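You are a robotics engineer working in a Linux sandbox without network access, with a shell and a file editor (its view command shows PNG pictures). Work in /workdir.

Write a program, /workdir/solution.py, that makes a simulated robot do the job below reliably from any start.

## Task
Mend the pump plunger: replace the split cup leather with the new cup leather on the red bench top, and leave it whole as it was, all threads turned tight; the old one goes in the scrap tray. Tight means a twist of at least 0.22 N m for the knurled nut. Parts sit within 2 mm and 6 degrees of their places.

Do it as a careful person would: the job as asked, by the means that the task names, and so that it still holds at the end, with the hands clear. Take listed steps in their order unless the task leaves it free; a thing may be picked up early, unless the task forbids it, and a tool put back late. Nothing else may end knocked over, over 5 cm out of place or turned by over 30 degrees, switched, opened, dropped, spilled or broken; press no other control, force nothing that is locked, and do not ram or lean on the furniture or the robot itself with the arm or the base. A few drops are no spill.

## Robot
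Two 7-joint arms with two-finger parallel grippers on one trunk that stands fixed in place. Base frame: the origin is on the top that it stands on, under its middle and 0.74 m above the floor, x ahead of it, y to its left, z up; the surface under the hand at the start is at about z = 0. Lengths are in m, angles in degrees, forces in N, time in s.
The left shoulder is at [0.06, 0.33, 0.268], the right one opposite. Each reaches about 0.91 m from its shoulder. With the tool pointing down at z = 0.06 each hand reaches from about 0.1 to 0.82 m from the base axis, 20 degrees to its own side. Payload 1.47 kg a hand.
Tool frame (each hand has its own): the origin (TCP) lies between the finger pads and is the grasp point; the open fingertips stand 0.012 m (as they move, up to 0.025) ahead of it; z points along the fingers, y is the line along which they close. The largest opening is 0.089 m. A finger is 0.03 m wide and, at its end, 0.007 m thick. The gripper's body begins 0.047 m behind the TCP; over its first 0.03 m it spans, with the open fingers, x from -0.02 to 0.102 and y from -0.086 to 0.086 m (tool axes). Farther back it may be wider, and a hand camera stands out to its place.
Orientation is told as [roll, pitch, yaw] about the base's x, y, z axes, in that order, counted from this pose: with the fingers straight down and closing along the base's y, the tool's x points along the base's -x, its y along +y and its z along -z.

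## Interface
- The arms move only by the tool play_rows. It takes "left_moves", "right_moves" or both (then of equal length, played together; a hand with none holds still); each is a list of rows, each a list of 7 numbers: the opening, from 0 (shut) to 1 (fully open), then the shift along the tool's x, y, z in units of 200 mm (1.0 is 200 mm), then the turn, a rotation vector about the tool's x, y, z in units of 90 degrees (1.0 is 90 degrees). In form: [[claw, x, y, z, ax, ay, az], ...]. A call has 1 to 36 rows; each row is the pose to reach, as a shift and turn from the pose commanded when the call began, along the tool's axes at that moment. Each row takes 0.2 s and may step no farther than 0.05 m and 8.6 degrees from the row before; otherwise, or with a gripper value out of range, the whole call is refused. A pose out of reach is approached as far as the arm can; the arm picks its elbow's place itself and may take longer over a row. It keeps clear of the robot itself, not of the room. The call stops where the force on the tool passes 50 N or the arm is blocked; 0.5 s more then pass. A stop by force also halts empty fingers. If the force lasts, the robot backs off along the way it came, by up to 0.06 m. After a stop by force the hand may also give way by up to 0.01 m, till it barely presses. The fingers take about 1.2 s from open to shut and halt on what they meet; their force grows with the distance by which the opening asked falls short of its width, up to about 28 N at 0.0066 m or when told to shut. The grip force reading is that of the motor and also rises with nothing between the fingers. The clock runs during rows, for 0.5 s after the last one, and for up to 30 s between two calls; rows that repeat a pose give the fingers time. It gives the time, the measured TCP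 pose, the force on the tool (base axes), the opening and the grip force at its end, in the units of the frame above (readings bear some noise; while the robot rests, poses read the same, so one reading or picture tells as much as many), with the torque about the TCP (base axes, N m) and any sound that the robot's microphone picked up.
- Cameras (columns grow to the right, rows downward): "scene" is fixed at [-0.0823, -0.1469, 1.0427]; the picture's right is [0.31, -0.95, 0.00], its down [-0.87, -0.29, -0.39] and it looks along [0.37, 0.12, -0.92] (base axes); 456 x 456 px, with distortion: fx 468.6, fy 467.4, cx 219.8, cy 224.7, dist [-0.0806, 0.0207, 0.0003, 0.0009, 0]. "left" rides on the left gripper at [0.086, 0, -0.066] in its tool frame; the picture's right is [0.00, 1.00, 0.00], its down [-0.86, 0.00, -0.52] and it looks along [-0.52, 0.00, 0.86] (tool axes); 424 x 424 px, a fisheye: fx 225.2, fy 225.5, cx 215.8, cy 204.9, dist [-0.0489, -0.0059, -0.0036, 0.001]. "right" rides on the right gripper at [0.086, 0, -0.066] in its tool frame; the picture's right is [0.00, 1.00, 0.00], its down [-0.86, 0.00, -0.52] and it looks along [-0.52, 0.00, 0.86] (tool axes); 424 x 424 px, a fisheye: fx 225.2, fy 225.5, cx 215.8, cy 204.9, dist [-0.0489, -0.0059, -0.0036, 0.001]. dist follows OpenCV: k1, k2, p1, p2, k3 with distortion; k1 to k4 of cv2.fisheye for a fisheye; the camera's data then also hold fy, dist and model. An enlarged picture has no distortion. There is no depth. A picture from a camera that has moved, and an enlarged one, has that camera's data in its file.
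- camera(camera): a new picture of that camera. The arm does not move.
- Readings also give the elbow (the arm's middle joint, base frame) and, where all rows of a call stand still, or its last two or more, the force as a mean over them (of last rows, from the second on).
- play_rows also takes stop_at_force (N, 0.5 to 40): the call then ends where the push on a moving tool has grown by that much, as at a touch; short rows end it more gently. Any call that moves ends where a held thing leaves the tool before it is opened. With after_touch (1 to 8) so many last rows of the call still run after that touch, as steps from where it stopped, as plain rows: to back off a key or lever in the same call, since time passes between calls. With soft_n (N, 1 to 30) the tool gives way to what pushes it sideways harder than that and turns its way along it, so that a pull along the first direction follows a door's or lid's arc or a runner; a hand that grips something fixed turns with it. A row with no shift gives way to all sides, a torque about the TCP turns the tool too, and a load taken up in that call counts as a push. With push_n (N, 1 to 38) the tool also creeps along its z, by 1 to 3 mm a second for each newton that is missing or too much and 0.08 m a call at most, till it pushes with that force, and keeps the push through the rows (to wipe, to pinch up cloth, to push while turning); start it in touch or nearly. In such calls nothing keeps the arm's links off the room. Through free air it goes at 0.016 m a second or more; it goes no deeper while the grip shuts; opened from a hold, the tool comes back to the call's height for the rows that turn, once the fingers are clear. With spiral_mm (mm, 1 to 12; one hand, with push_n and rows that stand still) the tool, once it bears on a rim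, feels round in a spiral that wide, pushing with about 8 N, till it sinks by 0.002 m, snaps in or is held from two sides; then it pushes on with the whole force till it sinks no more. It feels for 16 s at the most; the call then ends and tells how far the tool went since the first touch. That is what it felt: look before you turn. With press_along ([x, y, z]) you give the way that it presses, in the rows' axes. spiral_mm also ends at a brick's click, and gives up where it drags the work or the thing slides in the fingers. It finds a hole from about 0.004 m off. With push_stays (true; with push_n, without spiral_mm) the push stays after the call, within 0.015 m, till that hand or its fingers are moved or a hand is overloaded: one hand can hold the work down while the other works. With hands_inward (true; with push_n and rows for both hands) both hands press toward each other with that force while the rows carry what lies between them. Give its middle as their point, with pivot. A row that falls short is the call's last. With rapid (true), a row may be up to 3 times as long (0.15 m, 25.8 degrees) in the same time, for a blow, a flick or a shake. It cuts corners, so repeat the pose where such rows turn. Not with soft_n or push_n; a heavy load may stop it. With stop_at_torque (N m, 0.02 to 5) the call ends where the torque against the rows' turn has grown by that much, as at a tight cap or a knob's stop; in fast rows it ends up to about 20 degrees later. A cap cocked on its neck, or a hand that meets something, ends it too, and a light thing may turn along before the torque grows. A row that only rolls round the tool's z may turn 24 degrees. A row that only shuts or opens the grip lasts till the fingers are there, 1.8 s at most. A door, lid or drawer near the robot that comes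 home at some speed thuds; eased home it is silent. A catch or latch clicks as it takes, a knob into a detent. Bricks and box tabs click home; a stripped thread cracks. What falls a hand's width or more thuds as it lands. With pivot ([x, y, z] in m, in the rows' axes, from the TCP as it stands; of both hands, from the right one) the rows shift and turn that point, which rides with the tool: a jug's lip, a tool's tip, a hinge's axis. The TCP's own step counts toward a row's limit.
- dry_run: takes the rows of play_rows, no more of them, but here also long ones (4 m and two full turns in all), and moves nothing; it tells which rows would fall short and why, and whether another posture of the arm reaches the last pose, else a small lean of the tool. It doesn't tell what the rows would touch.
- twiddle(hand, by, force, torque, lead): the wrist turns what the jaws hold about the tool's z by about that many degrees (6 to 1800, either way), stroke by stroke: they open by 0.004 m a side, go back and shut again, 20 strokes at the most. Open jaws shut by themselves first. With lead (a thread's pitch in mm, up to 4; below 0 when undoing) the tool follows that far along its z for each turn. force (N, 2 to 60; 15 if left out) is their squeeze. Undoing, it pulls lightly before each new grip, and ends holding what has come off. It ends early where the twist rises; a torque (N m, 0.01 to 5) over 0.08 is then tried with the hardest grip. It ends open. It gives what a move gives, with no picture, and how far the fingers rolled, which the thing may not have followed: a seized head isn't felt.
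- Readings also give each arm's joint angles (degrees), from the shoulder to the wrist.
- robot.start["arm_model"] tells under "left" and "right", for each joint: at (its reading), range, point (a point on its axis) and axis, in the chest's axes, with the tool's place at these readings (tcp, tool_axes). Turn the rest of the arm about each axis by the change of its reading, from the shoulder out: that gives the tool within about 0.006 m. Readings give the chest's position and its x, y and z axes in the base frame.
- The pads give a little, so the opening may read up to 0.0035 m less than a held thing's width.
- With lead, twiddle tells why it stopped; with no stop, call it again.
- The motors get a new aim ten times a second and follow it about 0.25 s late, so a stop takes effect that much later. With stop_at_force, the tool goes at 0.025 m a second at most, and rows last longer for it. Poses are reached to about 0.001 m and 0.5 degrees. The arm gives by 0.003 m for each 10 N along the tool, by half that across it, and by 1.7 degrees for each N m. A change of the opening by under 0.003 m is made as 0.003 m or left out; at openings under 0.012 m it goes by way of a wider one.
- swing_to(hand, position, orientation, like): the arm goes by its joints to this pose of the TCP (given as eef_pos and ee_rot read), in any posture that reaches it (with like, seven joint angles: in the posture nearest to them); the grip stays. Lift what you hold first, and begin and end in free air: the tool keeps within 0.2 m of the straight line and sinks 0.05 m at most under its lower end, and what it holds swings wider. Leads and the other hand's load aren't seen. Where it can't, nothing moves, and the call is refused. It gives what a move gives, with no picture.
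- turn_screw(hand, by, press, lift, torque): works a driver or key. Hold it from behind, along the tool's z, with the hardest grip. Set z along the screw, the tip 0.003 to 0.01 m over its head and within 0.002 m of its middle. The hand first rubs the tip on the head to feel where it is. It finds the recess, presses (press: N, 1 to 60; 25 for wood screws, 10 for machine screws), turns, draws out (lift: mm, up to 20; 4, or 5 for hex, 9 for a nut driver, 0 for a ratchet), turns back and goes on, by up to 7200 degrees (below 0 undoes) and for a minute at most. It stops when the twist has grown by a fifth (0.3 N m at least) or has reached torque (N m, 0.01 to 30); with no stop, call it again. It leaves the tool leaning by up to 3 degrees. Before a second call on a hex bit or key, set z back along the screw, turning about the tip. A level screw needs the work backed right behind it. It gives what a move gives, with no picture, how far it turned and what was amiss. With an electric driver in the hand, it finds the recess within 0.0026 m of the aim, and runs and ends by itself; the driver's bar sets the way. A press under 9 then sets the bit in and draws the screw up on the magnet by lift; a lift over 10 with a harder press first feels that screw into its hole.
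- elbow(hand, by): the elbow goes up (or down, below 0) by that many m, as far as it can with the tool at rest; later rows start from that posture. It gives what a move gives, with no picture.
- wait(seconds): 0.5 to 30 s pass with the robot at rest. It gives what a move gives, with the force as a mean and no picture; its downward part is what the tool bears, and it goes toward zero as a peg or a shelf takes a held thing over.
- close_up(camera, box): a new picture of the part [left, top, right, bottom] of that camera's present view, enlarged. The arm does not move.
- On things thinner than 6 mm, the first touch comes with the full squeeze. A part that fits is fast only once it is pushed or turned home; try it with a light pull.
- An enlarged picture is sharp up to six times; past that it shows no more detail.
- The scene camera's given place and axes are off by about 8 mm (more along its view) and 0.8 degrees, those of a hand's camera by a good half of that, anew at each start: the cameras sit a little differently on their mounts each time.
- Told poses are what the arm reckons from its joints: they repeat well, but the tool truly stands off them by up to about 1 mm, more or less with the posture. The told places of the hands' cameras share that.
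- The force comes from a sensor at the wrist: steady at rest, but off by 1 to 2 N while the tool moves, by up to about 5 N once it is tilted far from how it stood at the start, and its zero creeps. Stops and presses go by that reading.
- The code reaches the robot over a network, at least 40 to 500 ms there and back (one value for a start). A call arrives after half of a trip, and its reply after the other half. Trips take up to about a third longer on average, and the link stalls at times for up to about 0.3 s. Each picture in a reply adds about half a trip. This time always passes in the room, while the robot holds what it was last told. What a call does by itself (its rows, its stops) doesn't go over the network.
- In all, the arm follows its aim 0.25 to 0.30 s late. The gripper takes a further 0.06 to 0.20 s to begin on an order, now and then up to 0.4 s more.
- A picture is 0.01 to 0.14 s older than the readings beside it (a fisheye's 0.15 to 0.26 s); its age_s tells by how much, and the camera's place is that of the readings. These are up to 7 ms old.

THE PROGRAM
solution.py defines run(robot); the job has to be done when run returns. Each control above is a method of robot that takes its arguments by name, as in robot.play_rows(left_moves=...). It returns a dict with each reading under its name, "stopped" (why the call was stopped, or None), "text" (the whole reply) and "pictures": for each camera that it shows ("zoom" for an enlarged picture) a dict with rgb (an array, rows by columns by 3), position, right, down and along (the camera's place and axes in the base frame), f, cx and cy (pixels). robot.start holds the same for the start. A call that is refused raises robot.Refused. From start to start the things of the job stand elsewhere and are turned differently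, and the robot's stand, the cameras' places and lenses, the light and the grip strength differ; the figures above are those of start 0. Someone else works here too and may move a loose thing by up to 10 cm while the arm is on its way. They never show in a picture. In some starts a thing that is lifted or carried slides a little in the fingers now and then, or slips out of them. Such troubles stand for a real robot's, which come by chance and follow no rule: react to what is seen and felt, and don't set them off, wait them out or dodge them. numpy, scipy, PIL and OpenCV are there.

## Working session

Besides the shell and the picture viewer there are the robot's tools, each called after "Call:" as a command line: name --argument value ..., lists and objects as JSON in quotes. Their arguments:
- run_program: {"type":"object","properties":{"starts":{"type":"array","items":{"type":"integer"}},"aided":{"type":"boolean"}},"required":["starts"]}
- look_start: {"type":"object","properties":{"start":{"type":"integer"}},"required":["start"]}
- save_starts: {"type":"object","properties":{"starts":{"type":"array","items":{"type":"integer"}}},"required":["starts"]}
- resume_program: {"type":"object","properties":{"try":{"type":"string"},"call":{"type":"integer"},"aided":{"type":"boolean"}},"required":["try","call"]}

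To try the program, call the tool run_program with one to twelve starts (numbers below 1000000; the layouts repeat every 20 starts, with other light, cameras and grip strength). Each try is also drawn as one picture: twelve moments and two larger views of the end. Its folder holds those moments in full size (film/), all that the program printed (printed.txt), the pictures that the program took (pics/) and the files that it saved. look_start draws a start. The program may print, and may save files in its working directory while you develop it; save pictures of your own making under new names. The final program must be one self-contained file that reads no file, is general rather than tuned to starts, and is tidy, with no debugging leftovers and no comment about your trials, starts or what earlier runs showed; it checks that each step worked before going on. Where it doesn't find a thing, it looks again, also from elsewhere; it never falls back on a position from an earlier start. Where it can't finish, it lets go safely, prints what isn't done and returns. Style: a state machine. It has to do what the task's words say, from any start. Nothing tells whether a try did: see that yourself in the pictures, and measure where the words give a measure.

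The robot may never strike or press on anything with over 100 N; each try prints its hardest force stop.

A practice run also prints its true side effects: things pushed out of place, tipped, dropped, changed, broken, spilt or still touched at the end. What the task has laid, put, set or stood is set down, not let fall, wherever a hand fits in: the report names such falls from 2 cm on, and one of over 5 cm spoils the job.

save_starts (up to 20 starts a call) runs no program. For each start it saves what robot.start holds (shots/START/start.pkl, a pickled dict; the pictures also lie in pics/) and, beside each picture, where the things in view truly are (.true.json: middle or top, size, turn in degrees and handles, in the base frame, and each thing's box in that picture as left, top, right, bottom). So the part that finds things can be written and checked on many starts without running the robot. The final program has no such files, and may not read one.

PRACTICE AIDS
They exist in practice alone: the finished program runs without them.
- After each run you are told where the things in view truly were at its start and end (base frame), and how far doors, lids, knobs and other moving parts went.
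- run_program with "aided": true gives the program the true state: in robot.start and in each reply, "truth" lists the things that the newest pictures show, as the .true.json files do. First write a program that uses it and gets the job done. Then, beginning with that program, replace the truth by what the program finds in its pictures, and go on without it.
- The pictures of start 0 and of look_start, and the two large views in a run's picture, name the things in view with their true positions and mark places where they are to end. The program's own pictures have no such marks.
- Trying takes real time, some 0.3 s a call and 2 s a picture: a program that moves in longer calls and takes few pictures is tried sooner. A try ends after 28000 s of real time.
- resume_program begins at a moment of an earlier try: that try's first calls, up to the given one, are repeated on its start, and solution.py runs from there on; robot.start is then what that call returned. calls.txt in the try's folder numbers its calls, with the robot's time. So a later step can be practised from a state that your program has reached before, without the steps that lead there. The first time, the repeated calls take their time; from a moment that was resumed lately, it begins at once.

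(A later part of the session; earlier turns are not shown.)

```bash
cd /workdir; python3 -c "
import json,pickle
for s in range(20):
    t=json.load(open(f'shots/{s}/pics/000_scene.true.json'))
    d=pickle.load(open(f'shots/{s}/start.pkl','rb'))
    print(s, d['left_eef_pos'], d['right_eef_pos'], d['pictures']['scene']['position'], d['chest position'])
    for x in (t if isinstance(t,list) else t['things']):
        print('   ',{k:v for k,v in x.items() if k!='box'})
"
```

```text
0 [0.4556, 0.0805, 0.4194] [0.2822, -0.2715, 0.4174] [-0.0823 -0.1469  1.0427] [-0.0001, 0.0, 0.268]
    {'name': 'cup leather', 'centre': [0.078, 0.111, 0.008], 'size': [0.054, 0.054, 0.016], 'yaw': 87.0, 'tilt': 0, 'foot_top_z': [0.0, 0.016]}
    {'name': 'cup leather', 'centre': [0.22, -0.05, 0.094], 'size': [0.054, 0.054, 0.016], 'yaw': -90.0, 'tilt': 0, 'foot_top_z': [0.086, 0.102]}
    {'name': 'iron follower', 'centre': [0.22, -0.05, 0.109], 'size': [0.05, 0.05, 0.015], 'yaw': -90.0, 'tilt': 0, 'foot_top_z': [0.102, 0.117]}
    {'name': 'fibre washer', 'centre': [0.22, -0.05, 0.119], 'size': [0.043, 0.043, 0.004], 'yaw': -90.0, 'tilt': 0, 'foot_top_z': [0.117, 0.121]}
    {'name': 'knurled nut', 'centre': [0.22, -0.05, 0.129], 'size': [0.04, 0.04, 0.016], 'yaw': -90.0, 'tilt': 0, 'foot_top_z': [0.121, 0.137]}
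    {'name': 'split cup leather', 'centre': [0.22, -0.05, 0.064], 'size': [0.054, 0.054, 0.016], 'yaw': -90.0, 'tilt': 0, 'foot_top_z': [0.056, 0.072]}
    {'name': 'plunger scrap', 'top': [0.23, -0.25, 0.004], 'size': [0.124, 0.094], 'yaw': -90.0}
    {'name': 'plunger leaflet', 'centre': [0.501, 0.054, 0.133], 'size': [0.42, 0.193, 0.265], 'yaw': -97.0, 'tilt': 0, 'foot_top_z': [0.0, 0.265]}
    {'name': 'scrap tray', 'centre': [0.23, -0.25, 0.014], 'size': [0.13, 0.1, 0.028], 'yaw': -90.0, 'tilt': 0, 'foot_top_z': [0.0, 0.028]}
1 [0.3815, 0.4421, 0.3317] [0.385, 0.0733, 0.3715] [0.1945 0.9899 0.3417] [-0.0, 0.0002, 0.2681]
    {'name': 'cup leather', 'centre': [0.357, 0.334, 0.008], 'size': [0.054, 0.054, 0.016], 'yaw': -137.0, 'tilt': 0, 'foot_top_z': [0.0, 0.016]}
    {'name': 'brass spacer', 'centre': [0.332, 0.163, 0.085], 'size': [0.045, 0.045, 0.026], 'yaw': -135.0, 'tilt': 0, 'foot_top_z': [0.072, 0.098]}
    {'name': 'cup leather', 'centre': [0.332, 0.163, 0.094], 'size': [0.054, 0.054, 0.016], 'yaw': -135.0, 'tilt': 0, 'foot_top_z': [0.086, 0.102]}
    {'name': 'iron follower', 'centre': [0.332, 0.163, 0.109], 'size': [0.05, 0.05, 0.015], 'yaw': -135.0, 'tilt': 0, 'foot_top_z': [0.102, 0.117]}
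    {'name': 'fibre washer', 'centre': [0.332, 0.163, 0.119], 'size': [0.043, 0.043, 0.004], 'yaw': -135.0, 'tilt': 0, 'foot_top_z': [0.117, 0.121]}
    {'name': 'knurled nut', 'centre': [0.332, 0.163, 0.129], 'size': [0.04, 0.04, 0.016], 'yaw': -135.0, 'tilt': 0, 'foot_top_z': [0.121, 0.137]}
    {'name': 'split cup leather', 'centre': [0.332, 0.163, 0.064], 'size': [0.054, 0.054, 0.016], 'yaw': -135.0, 'tilt': 0, 'foot_top_z': [0.056, 0.072]}
    {'name': 'plunger scrap', 'top': [0.198, 0.014, 0.004], 'size': [0.124, 0.094], 'yaw': -135.0}
    {'name': 'plunger leaflet', 'centre': [0.57, 0.079, 0.133], 'size': [0.42, 0.193, 0.265], 'yaw': -120.0, 'tilt': 0, 'foot_top_z': [0.0, 0.265]}
    {'name': 'scrap tray', 'centre': [0.198, 0.014, 0.014], 'size': [0.13, 0.1, 0.028], 'yaw': -135.0, 'tilt': 0, 'foot_top_z': [0.0, 0.028]}
2 [0.4184, 0.459, 0.3366] [0.3862, 0.0678, 0.3514] [-0.7451  0.0638  0.6667] [0.0001, -0.0, 0.268]
    {'name': 'cup leather', 'centre': [0.271, 0.262, 0.008], 'size': [0.054, 0.054, 0.016], 'yaw': -90.0, 'tilt': 0, 'foot_top_z': [0.0, 0.016]}
    {'name': 'brass spacer', 'centre': [0.403, 0.234, 0.085], 'size': [0.045, 0.045, 0.026], 'yaw': -135.0, 'tilt': 0, 'foot_top_z': [0.072, 0.098]}
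    {'name': 'cup leather', 'centre': [0.403, 0.234, 0.094], 'size': [0.054, 0.054, 0.016], 'yaw': -135.0, 'tilt': 0, 'foot_top_z': [0.086, 0.102]}
    {'name': 'iron follower', 'centre': [0.403, 0.234, 0.109], 'size': [0.05, 0.05, 0.015], 'yaw': -135.0, 'tilt': 0, 'foot_top_z': [0.102, 0.117]}
    {'name': 'fibre washer', 'centre': [0.403, 0.234, 0.119], 'size': [0.043, 0.043, 0.004], 'yaw': -135.0, 'tilt': 0, 'foot_top_z': [0.117, 0.121]}
    {'name': 'knurled nut', 'centre': [0.403, 0.234, 0.129], 'size': [0.04, 0.04, 0.016], 'yaw': -135.0, 'tilt': 0, 'foot_top_z': [0.121, 0.137]}
    {'name': 'split cup leather', 'centre': [0.403, 0.234, 0.064], 'size': [0.054, 0.054, 0.016], 'yaw': -135.0, 'tilt': 0, 'foot_top_z': [0.056, 0.072]}
    {'name': 'plunger scrap', 'top': [0.269, 0.085, 0.004], 'size': [0.124, 0.094], 'yaw': -135.0}
    {'name': 'plunger leaflet', 'centre': [0.575, 0.071, 0.133], 'size': [0.42, 0.193, 0.265], 'yaw': -133.0, 'tilt': 0, 'foot_top_z': [0.0, 0.265]}
    {'name': 'scrap tray', 'centre': [0.269, 0.085, 0.014], 'size': [0.13, 0.1, 0.028], 'yaw': -135.0, 'tilt': 0, 'foot_top_z': [0.0, 0.028]}
3 [0.3602, 0.1543, 0.3198] [0.3378, -0.1982, 0.3974] [0.2599 0.7546 0.4199] [0.0001, -0.0001, 0.2681]
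    {'name': 'cup leather', 'centre': [0.193, 0.142, 0.008], 'size': [0.054, 0.054, 0.016], 'yaw': -172.0, 'tilt': 0, 'foot_top_z': [0.0, 0.016]}
    {'name': 'brass spacer', 'centre': [0.17, 0.0, 0.085], 'size': [0.045, 0.045, 0.026], 'yaw': -90.0, 'tilt': 0, 'foot_top_z': [0.072, 0.098]}
    {'name': 'cup leather', 'centre': [0.17, 0.0, 0.094], 'size': [0.054, 0.054, 0.016], 'yaw': -90.0, 'tilt': 0, 'foot_top_z': [0.086, 0.102]}
    {'name': 'iron follower', 'centre': [0.17, 0.0, 0.109], 'size': [0.05, 0.05, 0.015], 'yaw': -90.0, 'tilt': 0, 'foot_top_z': [0.102, 0.117]}
    {'name': 'fibre washer', 'centre': [0.17, 0.0, 0.119], 'size': [0.043, 0.043, 0.004], 'yaw': -90.0, 'tilt': 0, 'foot_top_z': [0.117, 0.121]}
    {'name': 'knurled nut', 'centre': [0.17, 0.0, 0.129], 'size': [0.04, 0.04, 0.016], 'yaw': -90.0, 'tilt': 0, 'foot_top_z': [0.121, 0.137]}
    {'name': 'split cup leather', 'centre': [0.17, 0.0, 0.064], 'size': [0.054, 0.054, 0.016], 'yaw': -90.0, 'tilt': 0, 'foot_top_z': [0.056, 0.072]}
    {'name': 'plunger scrap', 'top': [0.18, -0.2, 0.004], 'size': [0.124, 0.094], 'yaw': -90.0}
    {'name': 'plunger leaflet', 'centre': [0.49, 0.012, 0.133], 'size': [0.42, 0.193, 0.265], 'yaw': -105.0, 'tilt': 0, 'foot_top_z': [0.0, 0.265]}
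    {'name': 'scrap tray', 'centre': [0.18, -0.2, 0.014], 'size': [0.13, 0.1, 0.028], 'yaw': -90.0, 'tilt': 0, 'foot_top_z': [0.0, 0.028]}
4 [0.3898, 0.3963, 0.3138] [0.3175, -0.0416, 0.3921] [0.3788 0.9553 0.5005] [-0.0, 0.0001, 0.2681]
    {'name': 'cup leather', 'centre': [0.298, 0.232, 0.008], 'size': [0.054, 0.054, 0.016], 'yaw': -129.0, 'tilt': 0, 'foot_top_z': [0.0, 0.016]}
    {'name': 'brass spacer', 'centre': [0.262, 0.092, 0.085], 'size': [0.045, 0.045, 0.026], 'yaw': -135.0, 'tilt': 0, 'foot_top_z': [0.072, 0.098]}
    {'name': 'cup leather', 'centre': [0.262, 0.092, 0.094], 'size': [0.054, 0.054, 0.016], 'yaw': -135.0, 'tilt': 0, 'foot_top_z': [0.086, 0.102]}
    {'name': 'iron follower', 'centre': [0.262, 0.092, 0.109], 'size': [0.05, 0.05, 0.015], 'yaw': -135.0, 'tilt': 0, 'foot_top_z': [0.102, 0.117]}
    {'name': 'fibre washer', 'centre': [0.262, 0.092, 0.119], 'size': [0.043, 0.043, 0.004], 'yaw': -135.0, 'tilt': 0, 'foot_top_z': [0.117, 0.121]}
    {'name': 'knurled nut', 'centre': [0.262, 0.092, 0.129], 'size': [0.04, 0.04, 0.016], 'yaw': -135.0, 'tilt': 0, 'foot_top_z': [0.121, 0.137]}
    {'name': 'split cup leather', 'centre': [0.262, 0.092, 0.064], 'size': [0.054, 0.054, 0.016], 'yaw': -135.0, 'tilt': 0, 'foot_top_z': [0.056, 0.072]}
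    {'name': 'plunger scrap', 'top': [0.127, -0.057, 0.004], 'size': [0.124, 0.094], 'yaw': -135.0}
    {'name': 'plunger leaflet', 'centre': [0.53, 0.05, 0.133], 'size': [0.42, 0.193, 0.265], 'yaw': -139.0, 'tilt': 0, 'foot_top_z': [0.0, 0.265]}
    {'name': 'scrap tray', 'centre': [0.127, -0.057, 0.014], 'size': [0.13, 0.1, 0.028], 'yaw': -135.0, 'tilt': 0, 'foot_top_z': [0.0, 0.028]}
5 [0.3097, 0.2395, 0.3986] [0.3856, -0.068, 0.3372] [0.7756 0.7489 0.4926] [-0.0001, 0.0001, 0.268]
    {'name': 'cup leather', 'centre': [0.377, 0.213, 0.008], 'size': [0.054, 0.054, 0.016], 'yaw': -169.0, 'tilt': 0, 'foot_top_z': [0.0, 0.016]}
    {'name': 'brass spacer', 'centre': [0.262, 0.092, 0.085], 'size': [0.045, 0.045, 0.026], 'yaw': -135.0, 'tilt': 0, 'foot_top_z': [0.072, 0.098]}
    {'name': 'cup leather', 'centre': [0.262, 0.092, 0.094], 'size': [0.054, 0.054, 0.016], 'yaw': -135.0, 'tilt': 0, 'foot_top_z': [0.086, 0.102]}
    {'name': 'iron follower', 'centre': [0.262, 0.092, 0.109], 'size': [0.05, 0.05, 0.015], 'yaw': -135.0, 'tilt': 0, 'foot_top_z': [0.102, 0.117]}
    {'name': 'fibre washer', 'centre': [0.262, 0.092, 0.119], 'size': [0.043, 0.043, 0.004], 'yaw': -135.0, 'tilt': 0, 'foot_top_z': [0.117, 0.121]}
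    {'name': 'knurled nut', 'centre': [0.262, 0.092, 0.129], 'size': [0.04, 0.04, 0.016], 'yaw': -135.0, 'tilt': 0, 'foot_top_z': [0.121, 0.137]}
    {'name': 'split cup leather', 'centre': [0.262, 0.092, 0.064], 'size': [0.054, 0.054, 0.016], 'yaw': -135.0, 'tilt': 0, 'foot_top_z': [0.056, 0.072]}
    {'name': 'plunger scrap', 'top': [0.127, -0.057, 0.004], 'size': [0.124, 0.094], 'yaw': -135.0}
    {'name': 'plunger leaflet', 'centre': [0.566, -0.018, 0.133], 'size': [0.42, 0.193, 0.265], 'yaw': -156.0, 'tilt': 0, 'foot_top_z': [0.0, 0.265]}
    {'name': 'scrap tray', 'centre': [0.127, -0.057, 0.014], 'size': [0.13, 0.1, 0.028], 'yaw': -135.0, 'tilt': 0, 'foot_top_z': [0.0, 0.028]}
6 [0.4612, 0.0435, 0.3433] [0.3287, -0.327, 0.387] [0.1331 0.7677 0.3541] [0.0001, -0.0, 0.268]
    {'name': 'cup leather', 'centre': [0.221, 0.094, 0.008], 'size': [0.054, 0.054, 0.016], 'yaw': -147.0, 'tilt': 0, 'foot_top_z': [0.0, 0.016]}
    {'name': 'brass spacer', 'centre': [0.27, -0.1, 0.085], 'size': [0.045, 0.045, 0.026], 'yaw': -90.0, 'tilt': 0, 'foot_top_z': [0.072, 0.098]}
    {'name': 'cup leather', 'centre': [0.27, -0.1, 0.094], 'size': [0.054, 0.054, 0.016], 'yaw': -90.0, 'tilt': 0, 'foot_top_z': [0.086, 0.102]}
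    {'name': 'iron follower', 'centre': [0.27, -0.1, 0.109], 'size': [0.05, 0.05, 0.015], 'yaw': -90.0, 'tilt': 0, 'foot_top_z': [0.102, 0.117]}
    {'name': 'fibre washer', 'centre': [0.27, -0.1, 0.119], 'size': [0.043, 0.043, 0.004], 'yaw': -90.0, 'tilt': 0, 'foot_top_z': [0.117, 0.121]}
    {'name': 'knurled nut', 'centre': [0.27, -0.1, 0.129], 'size': [0.04, 0.04, 0.016], 'yaw': -90.0, 'tilt': 0, 'foot_top_z': [0.121, 0.137]}
    {'name': 'split cup leather', 'centre': [0.27, -0.1, 0.064], 'size': [0.054, 0.054, 0.016], 'yaw': -90.0, 'tilt': 0, 'foot_top_z': [0.056, 0.072]}
    {'name': 'plunger scrap', 'top': [0.28, -0.3, 0.004], 'size': [0.124, 0.094], 'yaw': -90.0}
    {'name': 'plunger leaflet', 'centre': [0.522, 0.047, 0.133], 'size': [0.42, 0.193, 0.265], 'yaw': -106.0, 'tilt': 0, 'foot_top_z': [0.0, 0.265]}
    {'name': 'scrap tray', 'centre': [0.28, -0.3, 0.014], 'size': [0.13, 0.1, 0.028], 'yaw': -90.0, 'tilt': 0, 'foot_top_z': [0.0, 0.028]}
7 [0.3828, 0.085, 0.4155] [0.3448, -0.1854, 0.3987] [0.036  0.8763 0.3636] [0.0001, 0.0, 0.2679]
    {'name': 'cup leather', 'centre': [0.112, 0.073, 0.008], 'size': [0.054, 0.054, 0.016], 'yaw': -53.0, 'tilt': 0, 'foot_top_z': [0.0, 0.016]}
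    {'name': 'brass spacer', 'centre': [0.22, 0.0, 0.085], 'size': [0.045, 0.045, 0.026], 'yaw': -90.0, 'tilt': 0, 'foot_top_z': [0.072, 0.098]}
    {'name': 'cup leather', 'centre': [0.22, 0.0, 0.094], 'size': [0.054, 0.054, 0.016], 'yaw': -90.0, 'tilt': 0, 'foot_top_z': [0.086, 0.102]}
    {'name': 'iron follower', 'centre': [0.22, 0.0, 0.109], 'size': [0.05, 0.05, 0.015], 'yaw': -90.0, 'tilt': 0, 'foot_top_z': [0.102, 0.117]}
    {'name': 'fibre washer', 'centre': [0.22, 0.0, 0.119], 'size': [0.043, 0.043, 0.004], 'yaw': -90.0, 'tilt': 0, 'foot_top_z': [0.117, 0.121]}
    {'name': 'knurled nut', 'centre': [0.22, 0.0, 0.129], 'size': [0.04, 0.04, 0.016], 'yaw': -90.0, 'tilt': 0, 'foot_top_z': [0.121, 0.137]}
    {'name': 'split cup leather', 'centre': [0.22, 0.0, 0.064], 'size': [0.054, 0.054, 0.016], 'yaw': -90.0, 'tilt': 0, 'foot_top_z': [0.056, 0.072]}
    {'name': 'plunger scrap', 'top': [0.23, -0.2, 0.004], 'size': [0.124, 0.094], 'yaw': -90.0}
    {'name': 'plunger leaflet', 'centre': [0.512, 0.159, 0.133], 'size': [0.42, 0.193, 0.265], 'yaw': -90.0, 'tilt': 0, 'foot_top_z': [0.0, 0.265]}
    {'name': 'scrap tray', 'centre': [0.23, -0.2, 0.014], 'size': [0.13, 0.1, 0.028], 'yaw': -90.0, 'tilt': 0, 'foot_top_z': [0.0, 0.028]}
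8 [0.3353, 0.2035, 0.3526] [0.3835, -0.0798, 0.3919] [-0.0658  1.1453  0.4546] [-0.0001, 0.0002, 0.268]
    {'name': 'cup leather', 'centre': [0.291, 0.157, 0.008], 'size': [0.054, 0.054, 0.016], 'yaw': -163.0, 'tilt': 0, 'foot_top_z': [0.0, 0.016]}
    {'name': 'brass spacer', 'centre': [0.22, 0.05, 0.085], 'size': [0.045, 0.045, 0.026], 'yaw': -90.0, 'tilt': 0, 'foot_top_z': [0.072, 0.098]}
    {'name': 'cup leather', 'centre': [0.22, 0.05, 0.094], 'size': [0.054, 0.054, 0.016], 'yaw': -90.0, 'tilt': 0, 'foot_top_z': [0.086, 0.102]}
    {'name': 'iron follower', 'centre': [0.22, 0.05, 0.109], 'size': [0.05, 0.05, 0.015], 'yaw': -90.0, 'tilt': 0, 'foot_top_z': [0.102, 0.117]}
    {'name': 'fibre washer', 'centre': [0.22, 0.05, 0.119], 'size': [0.043, 0.043, 0.004], 'yaw': -90.0, 'tilt': 0, 'foot_top_z': [0.117, 0.121]}
    {'name': 'knurled nut', 'centre': [0.22, 0.05, 0.129], 'size': [0.04, 0.04, 0.016], 'yaw': -90.0, 'tilt': 0, 'foot_top_z': [0.121, 0.137]}
    {'name': 'split cup leather', 'centre': [0.22, 0.05, 0.064], 'size': [0.054, 0.054, 0.016], 'yaw': -90.0, 'tilt': 0, 'foot_top_z': [0.056, 0.072]}
    {'name': 'plunger scrap', 'top': [0.23, -0.15, 0.004], 'size': [0.124, 0.094], 'yaw': -90.0}
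    {'name': 'plunger leaflet', 'centre': [0.535, 0.123, 0.133], 'size': [0.42, 0.193, 0.265], 'yaw': -92.0, 'tilt': 0, 'foot_top_z': [0.0, 0.265]}
    {'name': 'scrap tray', 'centre': [0.23, -0.15, 0.014], 'size': [0.13, 0.1, 0.028], 'yaw': -90.0, 'tilt': 0, 'foot_top_z': [0.0, 0.028]}
9 [0.3885, 0.0485, 0.2919] [0.3066, -0.2438, 0.3928] [-0.4903 -0.0095  0.4124] [-0.0001, 0.0001, 0.2681]
    {'name': 'cup leather', 'centre': [0.149, 0.081, 0.008], 'size': [0.054, 0.054, 0.016], 'yaw': -130.0, 'tilt': 0, 'foot_top_z': [0.0, 0.016]}
    {'name': 'brass spacer', 'centre': [0.262, -0.092, 0.085], 'size': [0.045, 0.045, 0.026], 'yaw': -45.0, 'tilt': 0, 'foot_top_z': [0.072, 0.098]}
    {'name': 'cup leather', 'centre': [0.262, -0.092, 0.094], 'size': [0.054, 0.054, 0.016], 'yaw': -45.0, 'tilt': 0, 'foot_top_z': [0.086, 0.102]}
    {'name': 'iron follower', 'centre': [0.262, -0.092, 0.109], 'size': [0.05, 0.05, 0.015], 'yaw': -45.0, 'tilt': 0, 'foot_top_z': [0.102, 0.117]}
    {'name': 'fibre washer', 'centre': [0.262, -0.092, 0.119], 'size': [0.043, 0.043, 0.004], 'yaw': -45.0, 'tilt': 0, 'foot_top_z': [0.117, 0.121]}
    {'name': 'knurled nut', 'centre': [0.262, -0.092, 0.129], 'size': [0.04, 0.04, 0.016], 'yaw': -45.0, 'tilt': 0, 'foot_top_z': [0.121, 0.137]}
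    {'name': 'split cup leather', 'centre': [0.262, -0.092, 0.064], 'size': [0.054, 0.054, 0.016], 'yaw': -45.0, 'tilt': 0, 'foot_top_z': [0.056, 0.072]}
    {'name': 'plunger scrap', 'top': [0.41, -0.226, 0.004], 'size': [0.124, 0.094], 'yaw': -45.0}
    {'name': 'plunger leaflet', 'centre': [0.462, 0.025, 0.133], 'size': [0.42, 0.193, 0.265], 'yaw': -55.0, 'tilt': 0, 'foot_top_z': [0.0, 0.265]}
    {'name': 'scrap tray', 'centre': [0.41, -0.226, 0.014], 'size': [0.13, 0.1, 0.028], 'yaw': -45.0, 'tilt': 0, 'foot_top_z': [0.0, 0.028]}
10 [0.3895, 0.2502, 0.4005] [0.3822, -0.0867, 0.3327] [-0.085   0.041   0.9509] [0.0001, -0.0001, 0.268]
    {'name': 'cup leather', 'centre': [0.215, 0.216, 0.008], 'size': [0.054, 0.054, 0.016], 'yaw': -170.0, 'tilt': 0, 'foot_top_z': [0.0, 0.016]}
    {'name': 'brass spacer', 'centre': [0.22, 0.05, 0.085], 'size': [0.045, 0.045, 0.026], 'yaw': -90.0, 'tilt': 0, 'foot_top_z': [0.072, 0.098]}
    {'name': 'cup leather', 'centre': [0.22, 0.05, 0.094], 'size': [0.054, 0.054, 0.016], 'yaw': -90.0, 'tilt': 0, 'foot_top_z': [0.086, 0.102]}
    {'name': 'iron follower', 'centre': [0.22, 0.05, 0.109], 'size': [0.05, 0.05, 0.015], 'yaw': -90.0, 'tilt': 0, 'foot_top_z': [0.102, 0.117]}
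    {'name': 'fibre washer', 'centre': [0.22, 0.05, 0.119], 'size': [0.043, 0.043, 0.004], 'yaw': -90.0, 'tilt': 0, 'foot_top_z': [0.117, 0.121]}
    {'name': 'knurled nut', 'centre': [0.22, 0.05, 0.129], 'size': [0.04, 0.04, 0.016], 'yaw': -90.0, 'tilt': 0, 'foot_top_z': [0.121, 0.137]}
    {'name': 'split cup leather', 'centre': [0.22, 0.05, 0.064], 'size': [0.054, 0.054, 0.016], 'yaw': -90.0, 'tilt': 0, 'foot_top_z': [0.056, 0.072]}
    {'name': 'plunger scrap', 'top': [0.23, -0.15, 0.004], 'size': [0.124, 0.094], 'yaw': -90.0}
    {'name': 'plunger leaflet', 'centre': [0.5, 0.087, 0.133], 'size': [0.42, 0.193, 0.265], 'yaw': -77.0, 'tilt': 0, 'foot_top_z': [0.0, 0.265]}
    {'name': 'scrap tray', 'centre': [0.23, -0.15, 0.014], 'size': [0.13, 0.1, 0.028], 'yaw': -90.0, 'tilt': 0, 'foot_top_z': [0.0, 0.028]}
11 [0.4103, 0.375, 0.3187] [0.4616, -0.0353, 0.3611] [0.1388 1.2138 0.5044] [-0.0, -0.0, 0.268]
    {'name': 'cup leather', 'centre': [0.173, 0.289, 0.008], 'size': [0.054, 0.054, 0.016], 'yaw': -62.0, 'tilt': 0, 'foot_top_z': [0.0, 0.016]}
    {'name': 'brass spacer', 'centre': [0.22, 0.05, 0.085], 'size': [0.045, 0.045, 0.026], 'yaw': -90.0, 'tilt': 0, 'foot_top_z': [0.072, 0.098]}
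    {'name': 'cup leather', 'centre': [0.22, 0.05, 0.094], 'size': [0.054, 0.054, 0.016], 'yaw': -90.0, 'tilt': 0, 'foot_top_z': [0.086, 0.102]}
    {'name': 'iron follower', 'centre': [0.22, 0.05, 0.109], 'size': [0.05, 0.05, 0.015], 'yaw': -90.0, 'tilt': 0, 'foot_top_z': [0.102, 0.117]}
    {'name': 'fibre washer', 'centre': [0.22, 0.05, 0.119], 'size': [0.043, 0.043, 0.004], 'yaw': -90.0, 'tilt': 0, 'foot_top_z': [0.117, 0.121]}
    {'name': 'knurled nut', 'centre': [0.22, 0.05, 0.129], 'size': [0.04, 0.04, 0.016], 'yaw': -90.0, 'tilt': 0, 'foot_top_z': [0.121, 0.137]}
    {'name': 'split cup leather', 'centre': [0.22, 0.05, 0.064], 'size': [0.054, 0.054, 0.016], 'yaw': -90.0, 'tilt': 0, 'foot_top_z': [0.056, 0.072]}
    {'name': 'plunger scrap', 'top': [0.23, -0.15, 0.004], 'size': [0.124, 0.094], 'yaw': -90.0}
    {'name': 'plunger leaflet', 'centre': [0.51, 0.078, 0.133], 'size': [0.42, 0.193, 0.265], 'yaw': -104.0, 'tilt': 0, 'foot_top_z': [0.0, 0.265]}
    {'name': 'scrap tray', 'centre': [0.23, -0.15, 0.014], 'size': [0.13, 0.1, 0.028], 'yaw': -90.0, 'tilt': 0, 'foot_top_z': [0.0, 0.028]}
12 [0.386, -0.0671, 0.3525] [0.4086, -0.4257, 0.3495] [ 0.2365 -0.9803  0.3912] [0.0001, -0.0001, 0.268]
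    {'name': 'cup leather', 'centre': [0.24, -0.012, 0.008], 'size': [0.054, 0.054, 0.016], 'yaw': -149.0, 'tilt': 0, 'foot_top_z': [0.0, 0.016]}
    {'name': 'brass spacer', 'centre': [0.32, -0.15, 0.085], 'size': [0.045, 0.045, 0.026], 'yaw': -90.0, 'tilt': 0, 'foot_top_z': [0.072, 0.098]}
    {'name': 'cup leather', 'centre': [0.32, -0.15, 0.094], 'size': [0.054, 0.054, 0.016], 'yaw': -90.0, 'tilt': 0, 'foot_top_z': [0.086, 0.102]}
    {'name': 'iron follower', 'centre': [0.32, -0.15, 0.109], 'size': [0.05, 0.05, 0.015], 'yaw': -90.0, 'tilt': 0, 'foot_top_z': [0.102, 0.117]}
    {'name': 'fibre washer', 'centre': [0.32, -0.15, 0.119], 'size': [0.043, 0.043, 0.004], 'yaw': -90.0, 'tilt': 0, 'foot_top_z': [0.117, 0.121]}
    {'name': 'knurled nut', 'centre': [0.32, -0.15, 0.129], 'size': [0.04, 0.04, 0.016], 'yaw': -90.0, 'tilt': 0, 'foot_top_z': [0.121, 0.137]}
    {'name': 'split cup leather', 'centre': [0.32, -0.15, 0.064], 'size': [0.054, 0.054, 0.016], 'yaw': -90.0, 'tilt': 0, 'foot_top_z': [0.056, 0.072]}
    {'name': 'plunger scrap', 'top': [0.33, -0.35, 0.004], 'size': [0.124, 0.094], 'yaw': -90.0}
    {'name': 'plunger leaflet', 'centre': [0.597, -0.185, 0.133], 'size': [0.42, 0.193, 0.265], 'yaw': -73.0, 'tilt': 0, 'foot_top_z': [0.0, 0.265]}
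    {'name': 'scrap tray', 'centre': [0.33, -0.35, 0.014], 'size': [0.13, 0.1, 0.028], 'yaw': -90.0, 'tilt': 0, 'foot_top_z': [0.0, 0.028]}
13 [0.3471, 0.1803, 0.415] [0.3755, -0.1117, 0.3251] [ 0.0627 -1.0553  0.5393] [-0.0001, 0.0001, 0.2677]
    {'name': 'cup leather', 'centre': [0.208, 0.207, 0.008], 'size': [0.054, 0.054, 0.016], 'yaw': -94.0, 'tilt': 0, 'foot_top_z': [0.0, 0.016]}
    {'name': 'brass spacer', 'centre': [0.22, 0.05, 0.085], 'size': [0.045, 0.045, 0.026], 'yaw': -90.0, 'tilt': 0, 'foot_top_z': [0.072, 0.098]}
    {'name': 'cup leather', 'centre': [0.22, 0.05, 0.094], 'size': [0.054, 0.054, 0.016], 'yaw': -90.0, 'tilt': 0, 'foot_top_z': [0.086, 0.102]}
    {'name': 'iron follower', 'centre': [0.22, 0.05, 0.109], 'size': [0.05, 0.05, 0.015], 'yaw': -90.0, 'tilt': 0, 'foot_top_z': [0.102, 0.117]}
    {'name': 'fibre washer', 'centre': [0.22, 0.05, 0.119], 'size': [0.043, 0.043, 0.004], 'yaw': -90.0, 'tilt': 0, 'foot_top_z': [0.117, 0.121]}
    {'name': 'knurled nut', 'centre': [0.22, 0.05, 0.129], 'size': [0.04, 0.04, 0.016], 'yaw': -90.0, 'tilt': 0, 'foot_top_z': [0.121, 0.137]}
    {'name': 'split cup leather', 'centre': [0.22, 0.05, 0.064], 'size': [0.054, 0.054, 0.016], 'yaw': -90.0, 'tilt': 0, 'foot_top_z': [0.056, 0.072]}
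    {'name': 'plunger scrap', 'top': [0.23, -0.15, 0.004], 'size': [0.124, 0.094], 'yaw': -90.0}
    {'name': 'scrap tray', 'centre': [0.23, -0.15, 0.014], 'size': [0.13, 0.1, 0.028], 'yaw': -90.0, 'tilt': 0, 'foot_top_z': [0.0, 0.028]}
    {'name': 'plunger leaflet', 'centre': [0.541, 0.226, 0.133], 'size': [0.42, 0.193, 0.265], 'yaw': -80.0, 'tilt': 0, 'foot_top_z': [0.0, 0.265]}
14 [0.4946, -0.0005, 0.318] [0.3447, -0.309, 0.3541] [ 0.2245 -1.1829  0.5691] [-0.0002, 0.0001, 0.2681]
    {'name': 'cup leather', 'centre': [0.252, 0.153, 0.008], 'size': [0.054, 0.054, 0.016], 'yaw': 45.0, 'tilt': 0, 'foot_top_z': [0.0, 0.016]}
    {'name': 'brass spacer', 'centre': [0.27, -0.1, 0.085], 'size': [0.045, 0.045, 0.026], 'yaw': -90.0, 'tilt': 0, 'foot_top_z': [0.072, 0.098]}
    {'name': 'cup leather', 'centre': [0.27, -0.1, 0.094], 'size': [0.054, 0.054, 0.016], 'yaw': -90.0, 'tilt': 0, 'foot_top_z': [0.086, 0.102]}
    {'name': 'iron follower', 'centre': [0.27, -0.1, 0.109], 'size': [0.05, 0.05, 0.015], 'yaw': -90.0, 'tilt': 0, 'foot_top_z': [0.102, 0.117]}
    {'name': 'fibre washer', 'centre': [0.27, -0.1, 0.119], 'size': [0.043, 0.043, 0.004], 'yaw': -90.0, 'tilt': 0, 'foot_top_z': [0.117, 0.121]}
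    {'name': 'knurled nut', 'centre': [0.27, -0.1, 0.129], 'size': [0.04, 0.04, 0.016], 'yaw': -90.0, 'tilt': 0, 'foot_top_z': [0.121, 0.137]}
    {'name': 'split cup leather', 'centre': [0.27, -0.1, 0.064], 'size': [0.054, 0.054, 0.016], 'yaw': -90.0, 'tilt': 0, 'foot_top_z': [0.056, 0.072]}
    {'name': 'plunger scrap', 'top': [0.28, -0.3, 0.004], 'size': [0.124, 0.094], 'yaw': -90.0}
    {'name': 'plunger leaflet', 'centre': [0.545, 0.023, 0.133], 'size': [0.42, 0.193, 0.265], 'yaw': -73.0, 'tilt': 0, 'foot_top_z': [0.0, 0.265]}
    {'name': 'scrap tray', 'centre': [0.28, -0.3, 0.014], 'size': [0.13, 0.1, 0.028], 'yaw': -90.0, 'tilt': 0, 'foot_top_z': [0.0, 0.028]}
15 [0.3183, 0.0333, 0.3731] [0.4084, -0.49, 0.4055] [-0.3466 -1.2367  0.4458] [0.0001, 0.0001, 0.2681]
    {'name': 'cup leather', 'centre': [0.222, 0.086, 0.008], 'size': [0.054, 0.054, 0.016], 'yaw': -128.0, 'tilt': 0, 'foot_top_z': [0.0, 0.016]}
    {'name': 'brass spacer', 'centre': [0.27, -0.1, 0.085], 'size': [0.045, 0.045, 0.026], 'yaw': -90.0, 'tilt': 0, 'foot_top_z': [0.072, 0.098]}
    {'name': 'cup leather', 'centre': [0.27, -0.1, 0.094], 'size': [0.054, 0.054, 0.016], 'yaw': -90.0, 'tilt': 0, 'foot_top_z': [0.086, 0.102]}
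    {'name': 'iron follower', 'centre': [0.27, -0.1, 0.109], 'size': [0.05, 0.05, 0.015], 'yaw': -90.0, 'tilt': 0, 'foot_top_z': [0.102, 0.117]}
    {'name': 'fibre washer', 'centre': [0.27, -0.1, 0.119], 'size': [0.043, 0.043, 0.004], 'yaw': -90.0, 'tilt': 0, 'foot_top_z': [0.117, 0.121]}
    {'name': 'knurled nut', 'centre': [0.27, -0.1, 0.129], 'size': [0.04, 0.04, 0.016], 'yaw': -90.0, 'tilt': 0, 'foot_top_z': [0.121, 0.137]}
    {'name': 'split cup leather', 'centre': [0.27, -0.1, 0.064], 'size': [0.054, 0.054, 0.016], 'yaw': -90.0, 'tilt': 0, 'foot_top_z': [0.056, 0.072]}
    {'name': 'plunger scrap', 'top': [0.28, -0.3, 0.004], 'size': [0.124, 0.094], 'yaw': -90.0}
    {'name': 'plunger leaflet', 'centre': [0.496, -0.123, 0.133], 'size': [0.42, 0.193, 0.265], 'yaw': -99.0, 'tilt': 0, 'foot_top_z': [0.0, 0.265]}
16 [0.3864, 0.3683, 0.3159] [0.3919, -0.0082, 0.4138] [0.8825 0.697  0.4751] [0.0003, -0.0001, 0.268]
    {'name': 'cup leather', 'centre': [0.203, 0.236, 0.008], 'size': [0.054, 0.054, 0.016], 'yaw': -39.0, 'tilt': 0, 'foot_top_z': [0.0, 0.016]}
    {'name': 'brass spacer', 'centre': [0.262, 0.092, 0.085], 'size': [0.045, 0.045, 0.026], 'yaw': -135.0, 'tilt': 0, 'foot_top_z': [0.072, 0.098]}
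    {'name': 'cup leather', 'centre': [0.262, 0.092, 0.094], 'size': [0.054, 0.054, 0.016], 'yaw': -135.0, 'tilt': 0, 'foot_top_z': [0.086, 0.102]}
    {'name': 'iron follower', 'centre': [0.262, 0.092, 0.109], 'size': [0.05, 0.05, 0.015], 'yaw': -135.0, 'tilt': 0, 'foot_top_z': [0.102, 0.117]}
    {'name': 'fibre washer', 'centre': [0.262, 0.092, 0.119], 'size': [0.043, 0.043, 0.004], 'yaw': -135.0, 'tilt': 0, 'foot_top_z': [0.117, 0.121]}
    {'name': 'knurled nut', 'centre': [0.262, 0.092, 0.129], 'size': [0.04, 0.04, 0.016], 'yaw': -135.0, 'tilt': 0, 'foot_top_z': [0.121, 0.137]}
    {'name': 'split cup leather', 'centre': [0.262, 0.092, 0.064], 'size': [0.054, 0.054, 0.016], 'yaw': -135.0, 'tilt': 0, 'foot_top_z': [0.056, 0.072]}
    {'name': 'plunger scrap', 'top': [0.127, -0.057, 0.004], 'size': [0.124, 0.094], 'yaw': -135.0}
    {'name': 'plunger leaflet', 'centre': [0.548, 0.005, 0.133], 'size': [0.42, 0.193, 0.265], 'yaw': -150.0, 'tilt': 0, 'foot_top_z': [0.0, 0.265]}
17 [0.4629, 0.0106, 0.3264] [0.4264, -0.4451, 0.3939] [-0.2553  0.3926  0.6571] [0.0001, 0.0001, 0.2681]
    {'name': 'cup leather', 'centre': [0.312, -0.06, 0.008], 'size': [0.054, 0.054, 0.016], 'yaw': -161.0, 'tilt': 0, 'foot_top_z': [0.0, 0.016]}
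    {'name': 'brass spacer', 'centre': [0.22, -0.05, 0.085], 'size': [0.045, 0.045, 0.026], 'yaw': -90.0, 'tilt': 0, 'foot_top_z': [0.072, 0.098]}
    {'name': 'cup leather', 'centre': [0.22, -0.05, 0.094], 'size': [0.054, 0.054, 0.016], 'yaw': -90.0, 'tilt': 0, 'foot_top_z': [0.086, 0.102]}
    {'name': 'iron follower', 'centre': [0.22, -0.05, 0.109], 'size': [0.05, 0.05, 0.015], 'yaw': -90.0, 'tilt': 0, 'foot_top_z': [0.102, 0.117]}
    {'name': 'fibre washer', 'centre': [0.22, -0.05, 0.119], 'size': [0.043, 0.043, 0.004], 'yaw': -90.0, 'tilt': 0, 'foot_top_z': [0.117, 0.121]}
    {'name': 'knurled nut', 'centre': [0.22, -0.05, 0.129], 'size': [0.04, 0.04, 0.016], 'yaw': -90.0, 'tilt': 0, 'foot_top_z': [0.121, 0.137]}
    {'name': 'split cup leather', 'centre': [0.22, -0.05, 0.064], 'size': [0.054, 0.054, 0.016], 'yaw': -90.0, 'tilt': 0, 'foot_top_z': [0.056, 0.072]}
    {'name': 'plunger scrap', 'top': [0.23, -0.25, 0.004], 'size': [0.124, 0.094], 'yaw': -90.0}
    {'name': 'plunger leaflet', 'centre': [0.516, 0.01, 0.133], 'size': [0.42, 0.193, 0.265], 'yaw': -84.0, 'tilt': 0, 'foot_top_z': [0.0, 0.265]}
18 [0.3555, 0.3864, 0.3878] [0.39, 0.0325, 0.3586] [-0.6957 -0.5777  0.5797] [0.0002, 0.0001, 0.268]
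    {'name': 'cup leather', 'centre': [0.225, 0.262, 0.008], 'size': [0.054, 0.054, 0.016], 'yaw': 61.0, 'tilt': 0, 'foot_top_z': [0.0, 0.016]}
    {'name': 'brass spacer', 'centre': [0.22, 0.1, 0.085], 'size': [0.045, 0.045, 0.026], 'yaw': -90.0, 'tilt': 0, 'foot_top_z': [0.072, 0.098]}
    {'name': 'cup leather', 'centre': [0.22, 0.1, 0.094], 'size': [0.054, 0.054, 0.016], 'yaw': -90.0, 'tilt': 0, 'foot_top_z': [0.086, 0.102]}
    {'name': 'iron follower', 'centre': [0.22, 0.1, 0.109], 'size': [0.05, 0.05, 0.015], 'yaw': -90.0, 'tilt': 0, 'foot_top_z': [0.102, 0.117]}
    {'name': 'fibre washer', 'centre': [0.22, 0.1, 0.119], 'size': [0.043, 0.043, 0.004], 'yaw': -90.0, 'tilt': 0, 'foot_top_z': [0.117, 0.121]}
    {'name': 'knurled nut', 'centre': [0.22, 0.1, 0.129], 'size': [0.04, 0.04, 0.016], 'yaw': -90.0, 'tilt': 0, 'foot_top_z': [0.121, 0.137]}
    {'name': 'split cup leather', 'centre': [0.22, 0.1, 0.064], 'size': [0.054, 0.054, 0.016], 'yaw': -90.0, 'tilt': 0, 'foot_top_z': [0.056, 0.072]}
    {'name': 'plunger scrap', 'top': [0.23, -0.1, 0.004], 'size': [0.124, 0.094], 'yaw': -90.0}
    {'name': 'plunger leaflet', 'centre': [0.528, 0.278, 0.133], 'size': [0.42, 0.193, 0.265], 'yaw': -101.0, 'tilt': 0, 'foot_top_z': [0.0, 0.265]}
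    {'name': 'scrap tray', 'centre': [0.23, -0.1, 0.014], 'size': [0.13, 0.1, 0.028], 'yaw': -90.0, 'tilt': 0, 'foot_top_z': [0.0, 0.028]}
19 [0.3485, 0.3053, 0.38] [0.3916, 0.0026, 0.4019] [0.757  0.8137 0.4798] [0.0, 0.0, 0.268]
    {'name': 'cup leather', 'centre': [0.471, 0.197, 0.008], 'size': [0.054, 0.054, 0.016], 'yaw': 109.0, 'tilt': 0, 'foot_top_z': [0.0, 0.016]}
    {'name': 'brass spacer', 'centre': [0.332, 0.163, 0.085], 'size': [0.045, 0.045, 0.026], 'yaw': -135.0, 'tilt': 0, 'foot_top_z': [0.072, 0.098]}
    {'name': 'cup leather', 'centre': [0.332, 0.163, 0.094], 'size': [0.054, 0.054, 0.016], 'yaw': -135.0, 'tilt': 0, 'foot_top_z': [0.086, 0.102]}
    {'name': 'iron follower', 'centre': [0.332, 0.163, 0.109], 'size': [0.05, 0.05, 0.015], 'yaw': -135.0, 'tilt': 0, 'foot_top_z': [0.102, 0.117]}
    {'name': 'fibre washer', 'centre': [0.332, 0.163, 0.119], 'size': [0.043, 0.043, 0.004], 'yaw': -135.0, 'tilt': 0, 'foot_top_z': [0.117, 0.121]}
    {'name': 'knurled nut', 'centre': [0.332, 0.163, 0.129], 'size': [0.04, 0.04, 0.016], 'yaw': -135.0, 'tilt': 0, 'foot_top_z': [0.121, 0.137]}
    {'name': 'split cup leather', 'centre': [0.332, 0.163, 0.064], 'size': [0.054, 0.054, 0.016], 'yaw': -135.0, 'tilt': 0, 'foot_top_z': [0.056, 0.072]}
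    {'name': 'plunger scrap', 'top': [0.198, 0.014, 0.004], 'size': [0.124, 0.094], 'yaw': -135.0}
    {'name': 'plunger leaflet', 'centre': [0.58, 0.065, 0.133], 'size': [0.42, 0.193, 0.265], 'yaw': -139.0, 'tilt': 0, 'foot_top_z': [0.0, 0.265]}
    {'name': 'scrap tray', 'centre': [0.198, 0.014, 0.014], 'size': [0.13, 0.1, 0.028], 'yaw': -135.0, 'tilt': 0, 'foot_top_z': [0.0, 0.028]}
```

```bash
cd /workdir; mkdir -p tmp; python3 -c "
import pickle, numpy as np, cv2
ims=[]
for s in range(20):
    d=pickle.load(open(f'shots/{s}/start.pkl','rb'))
    im=d['pictures']['scene']['rgb'].copy()
    im=cv2.resize(im,(456,456))
    cv2.putText(im,str(s),(5,20),0,0.7,(255,255,0),2)
    ims.append(im)
for k in range(2):
    a=ims[k*12:(k+1)*12]
    rows=[np.hstack(a[i:i+4]) for i in range(0,len(a),4)]
    cv2.imwrite(f'tmp/scene{k}.png',np.vstack(rows)[:,:,::-1])
"
```

```text
(no output)
```

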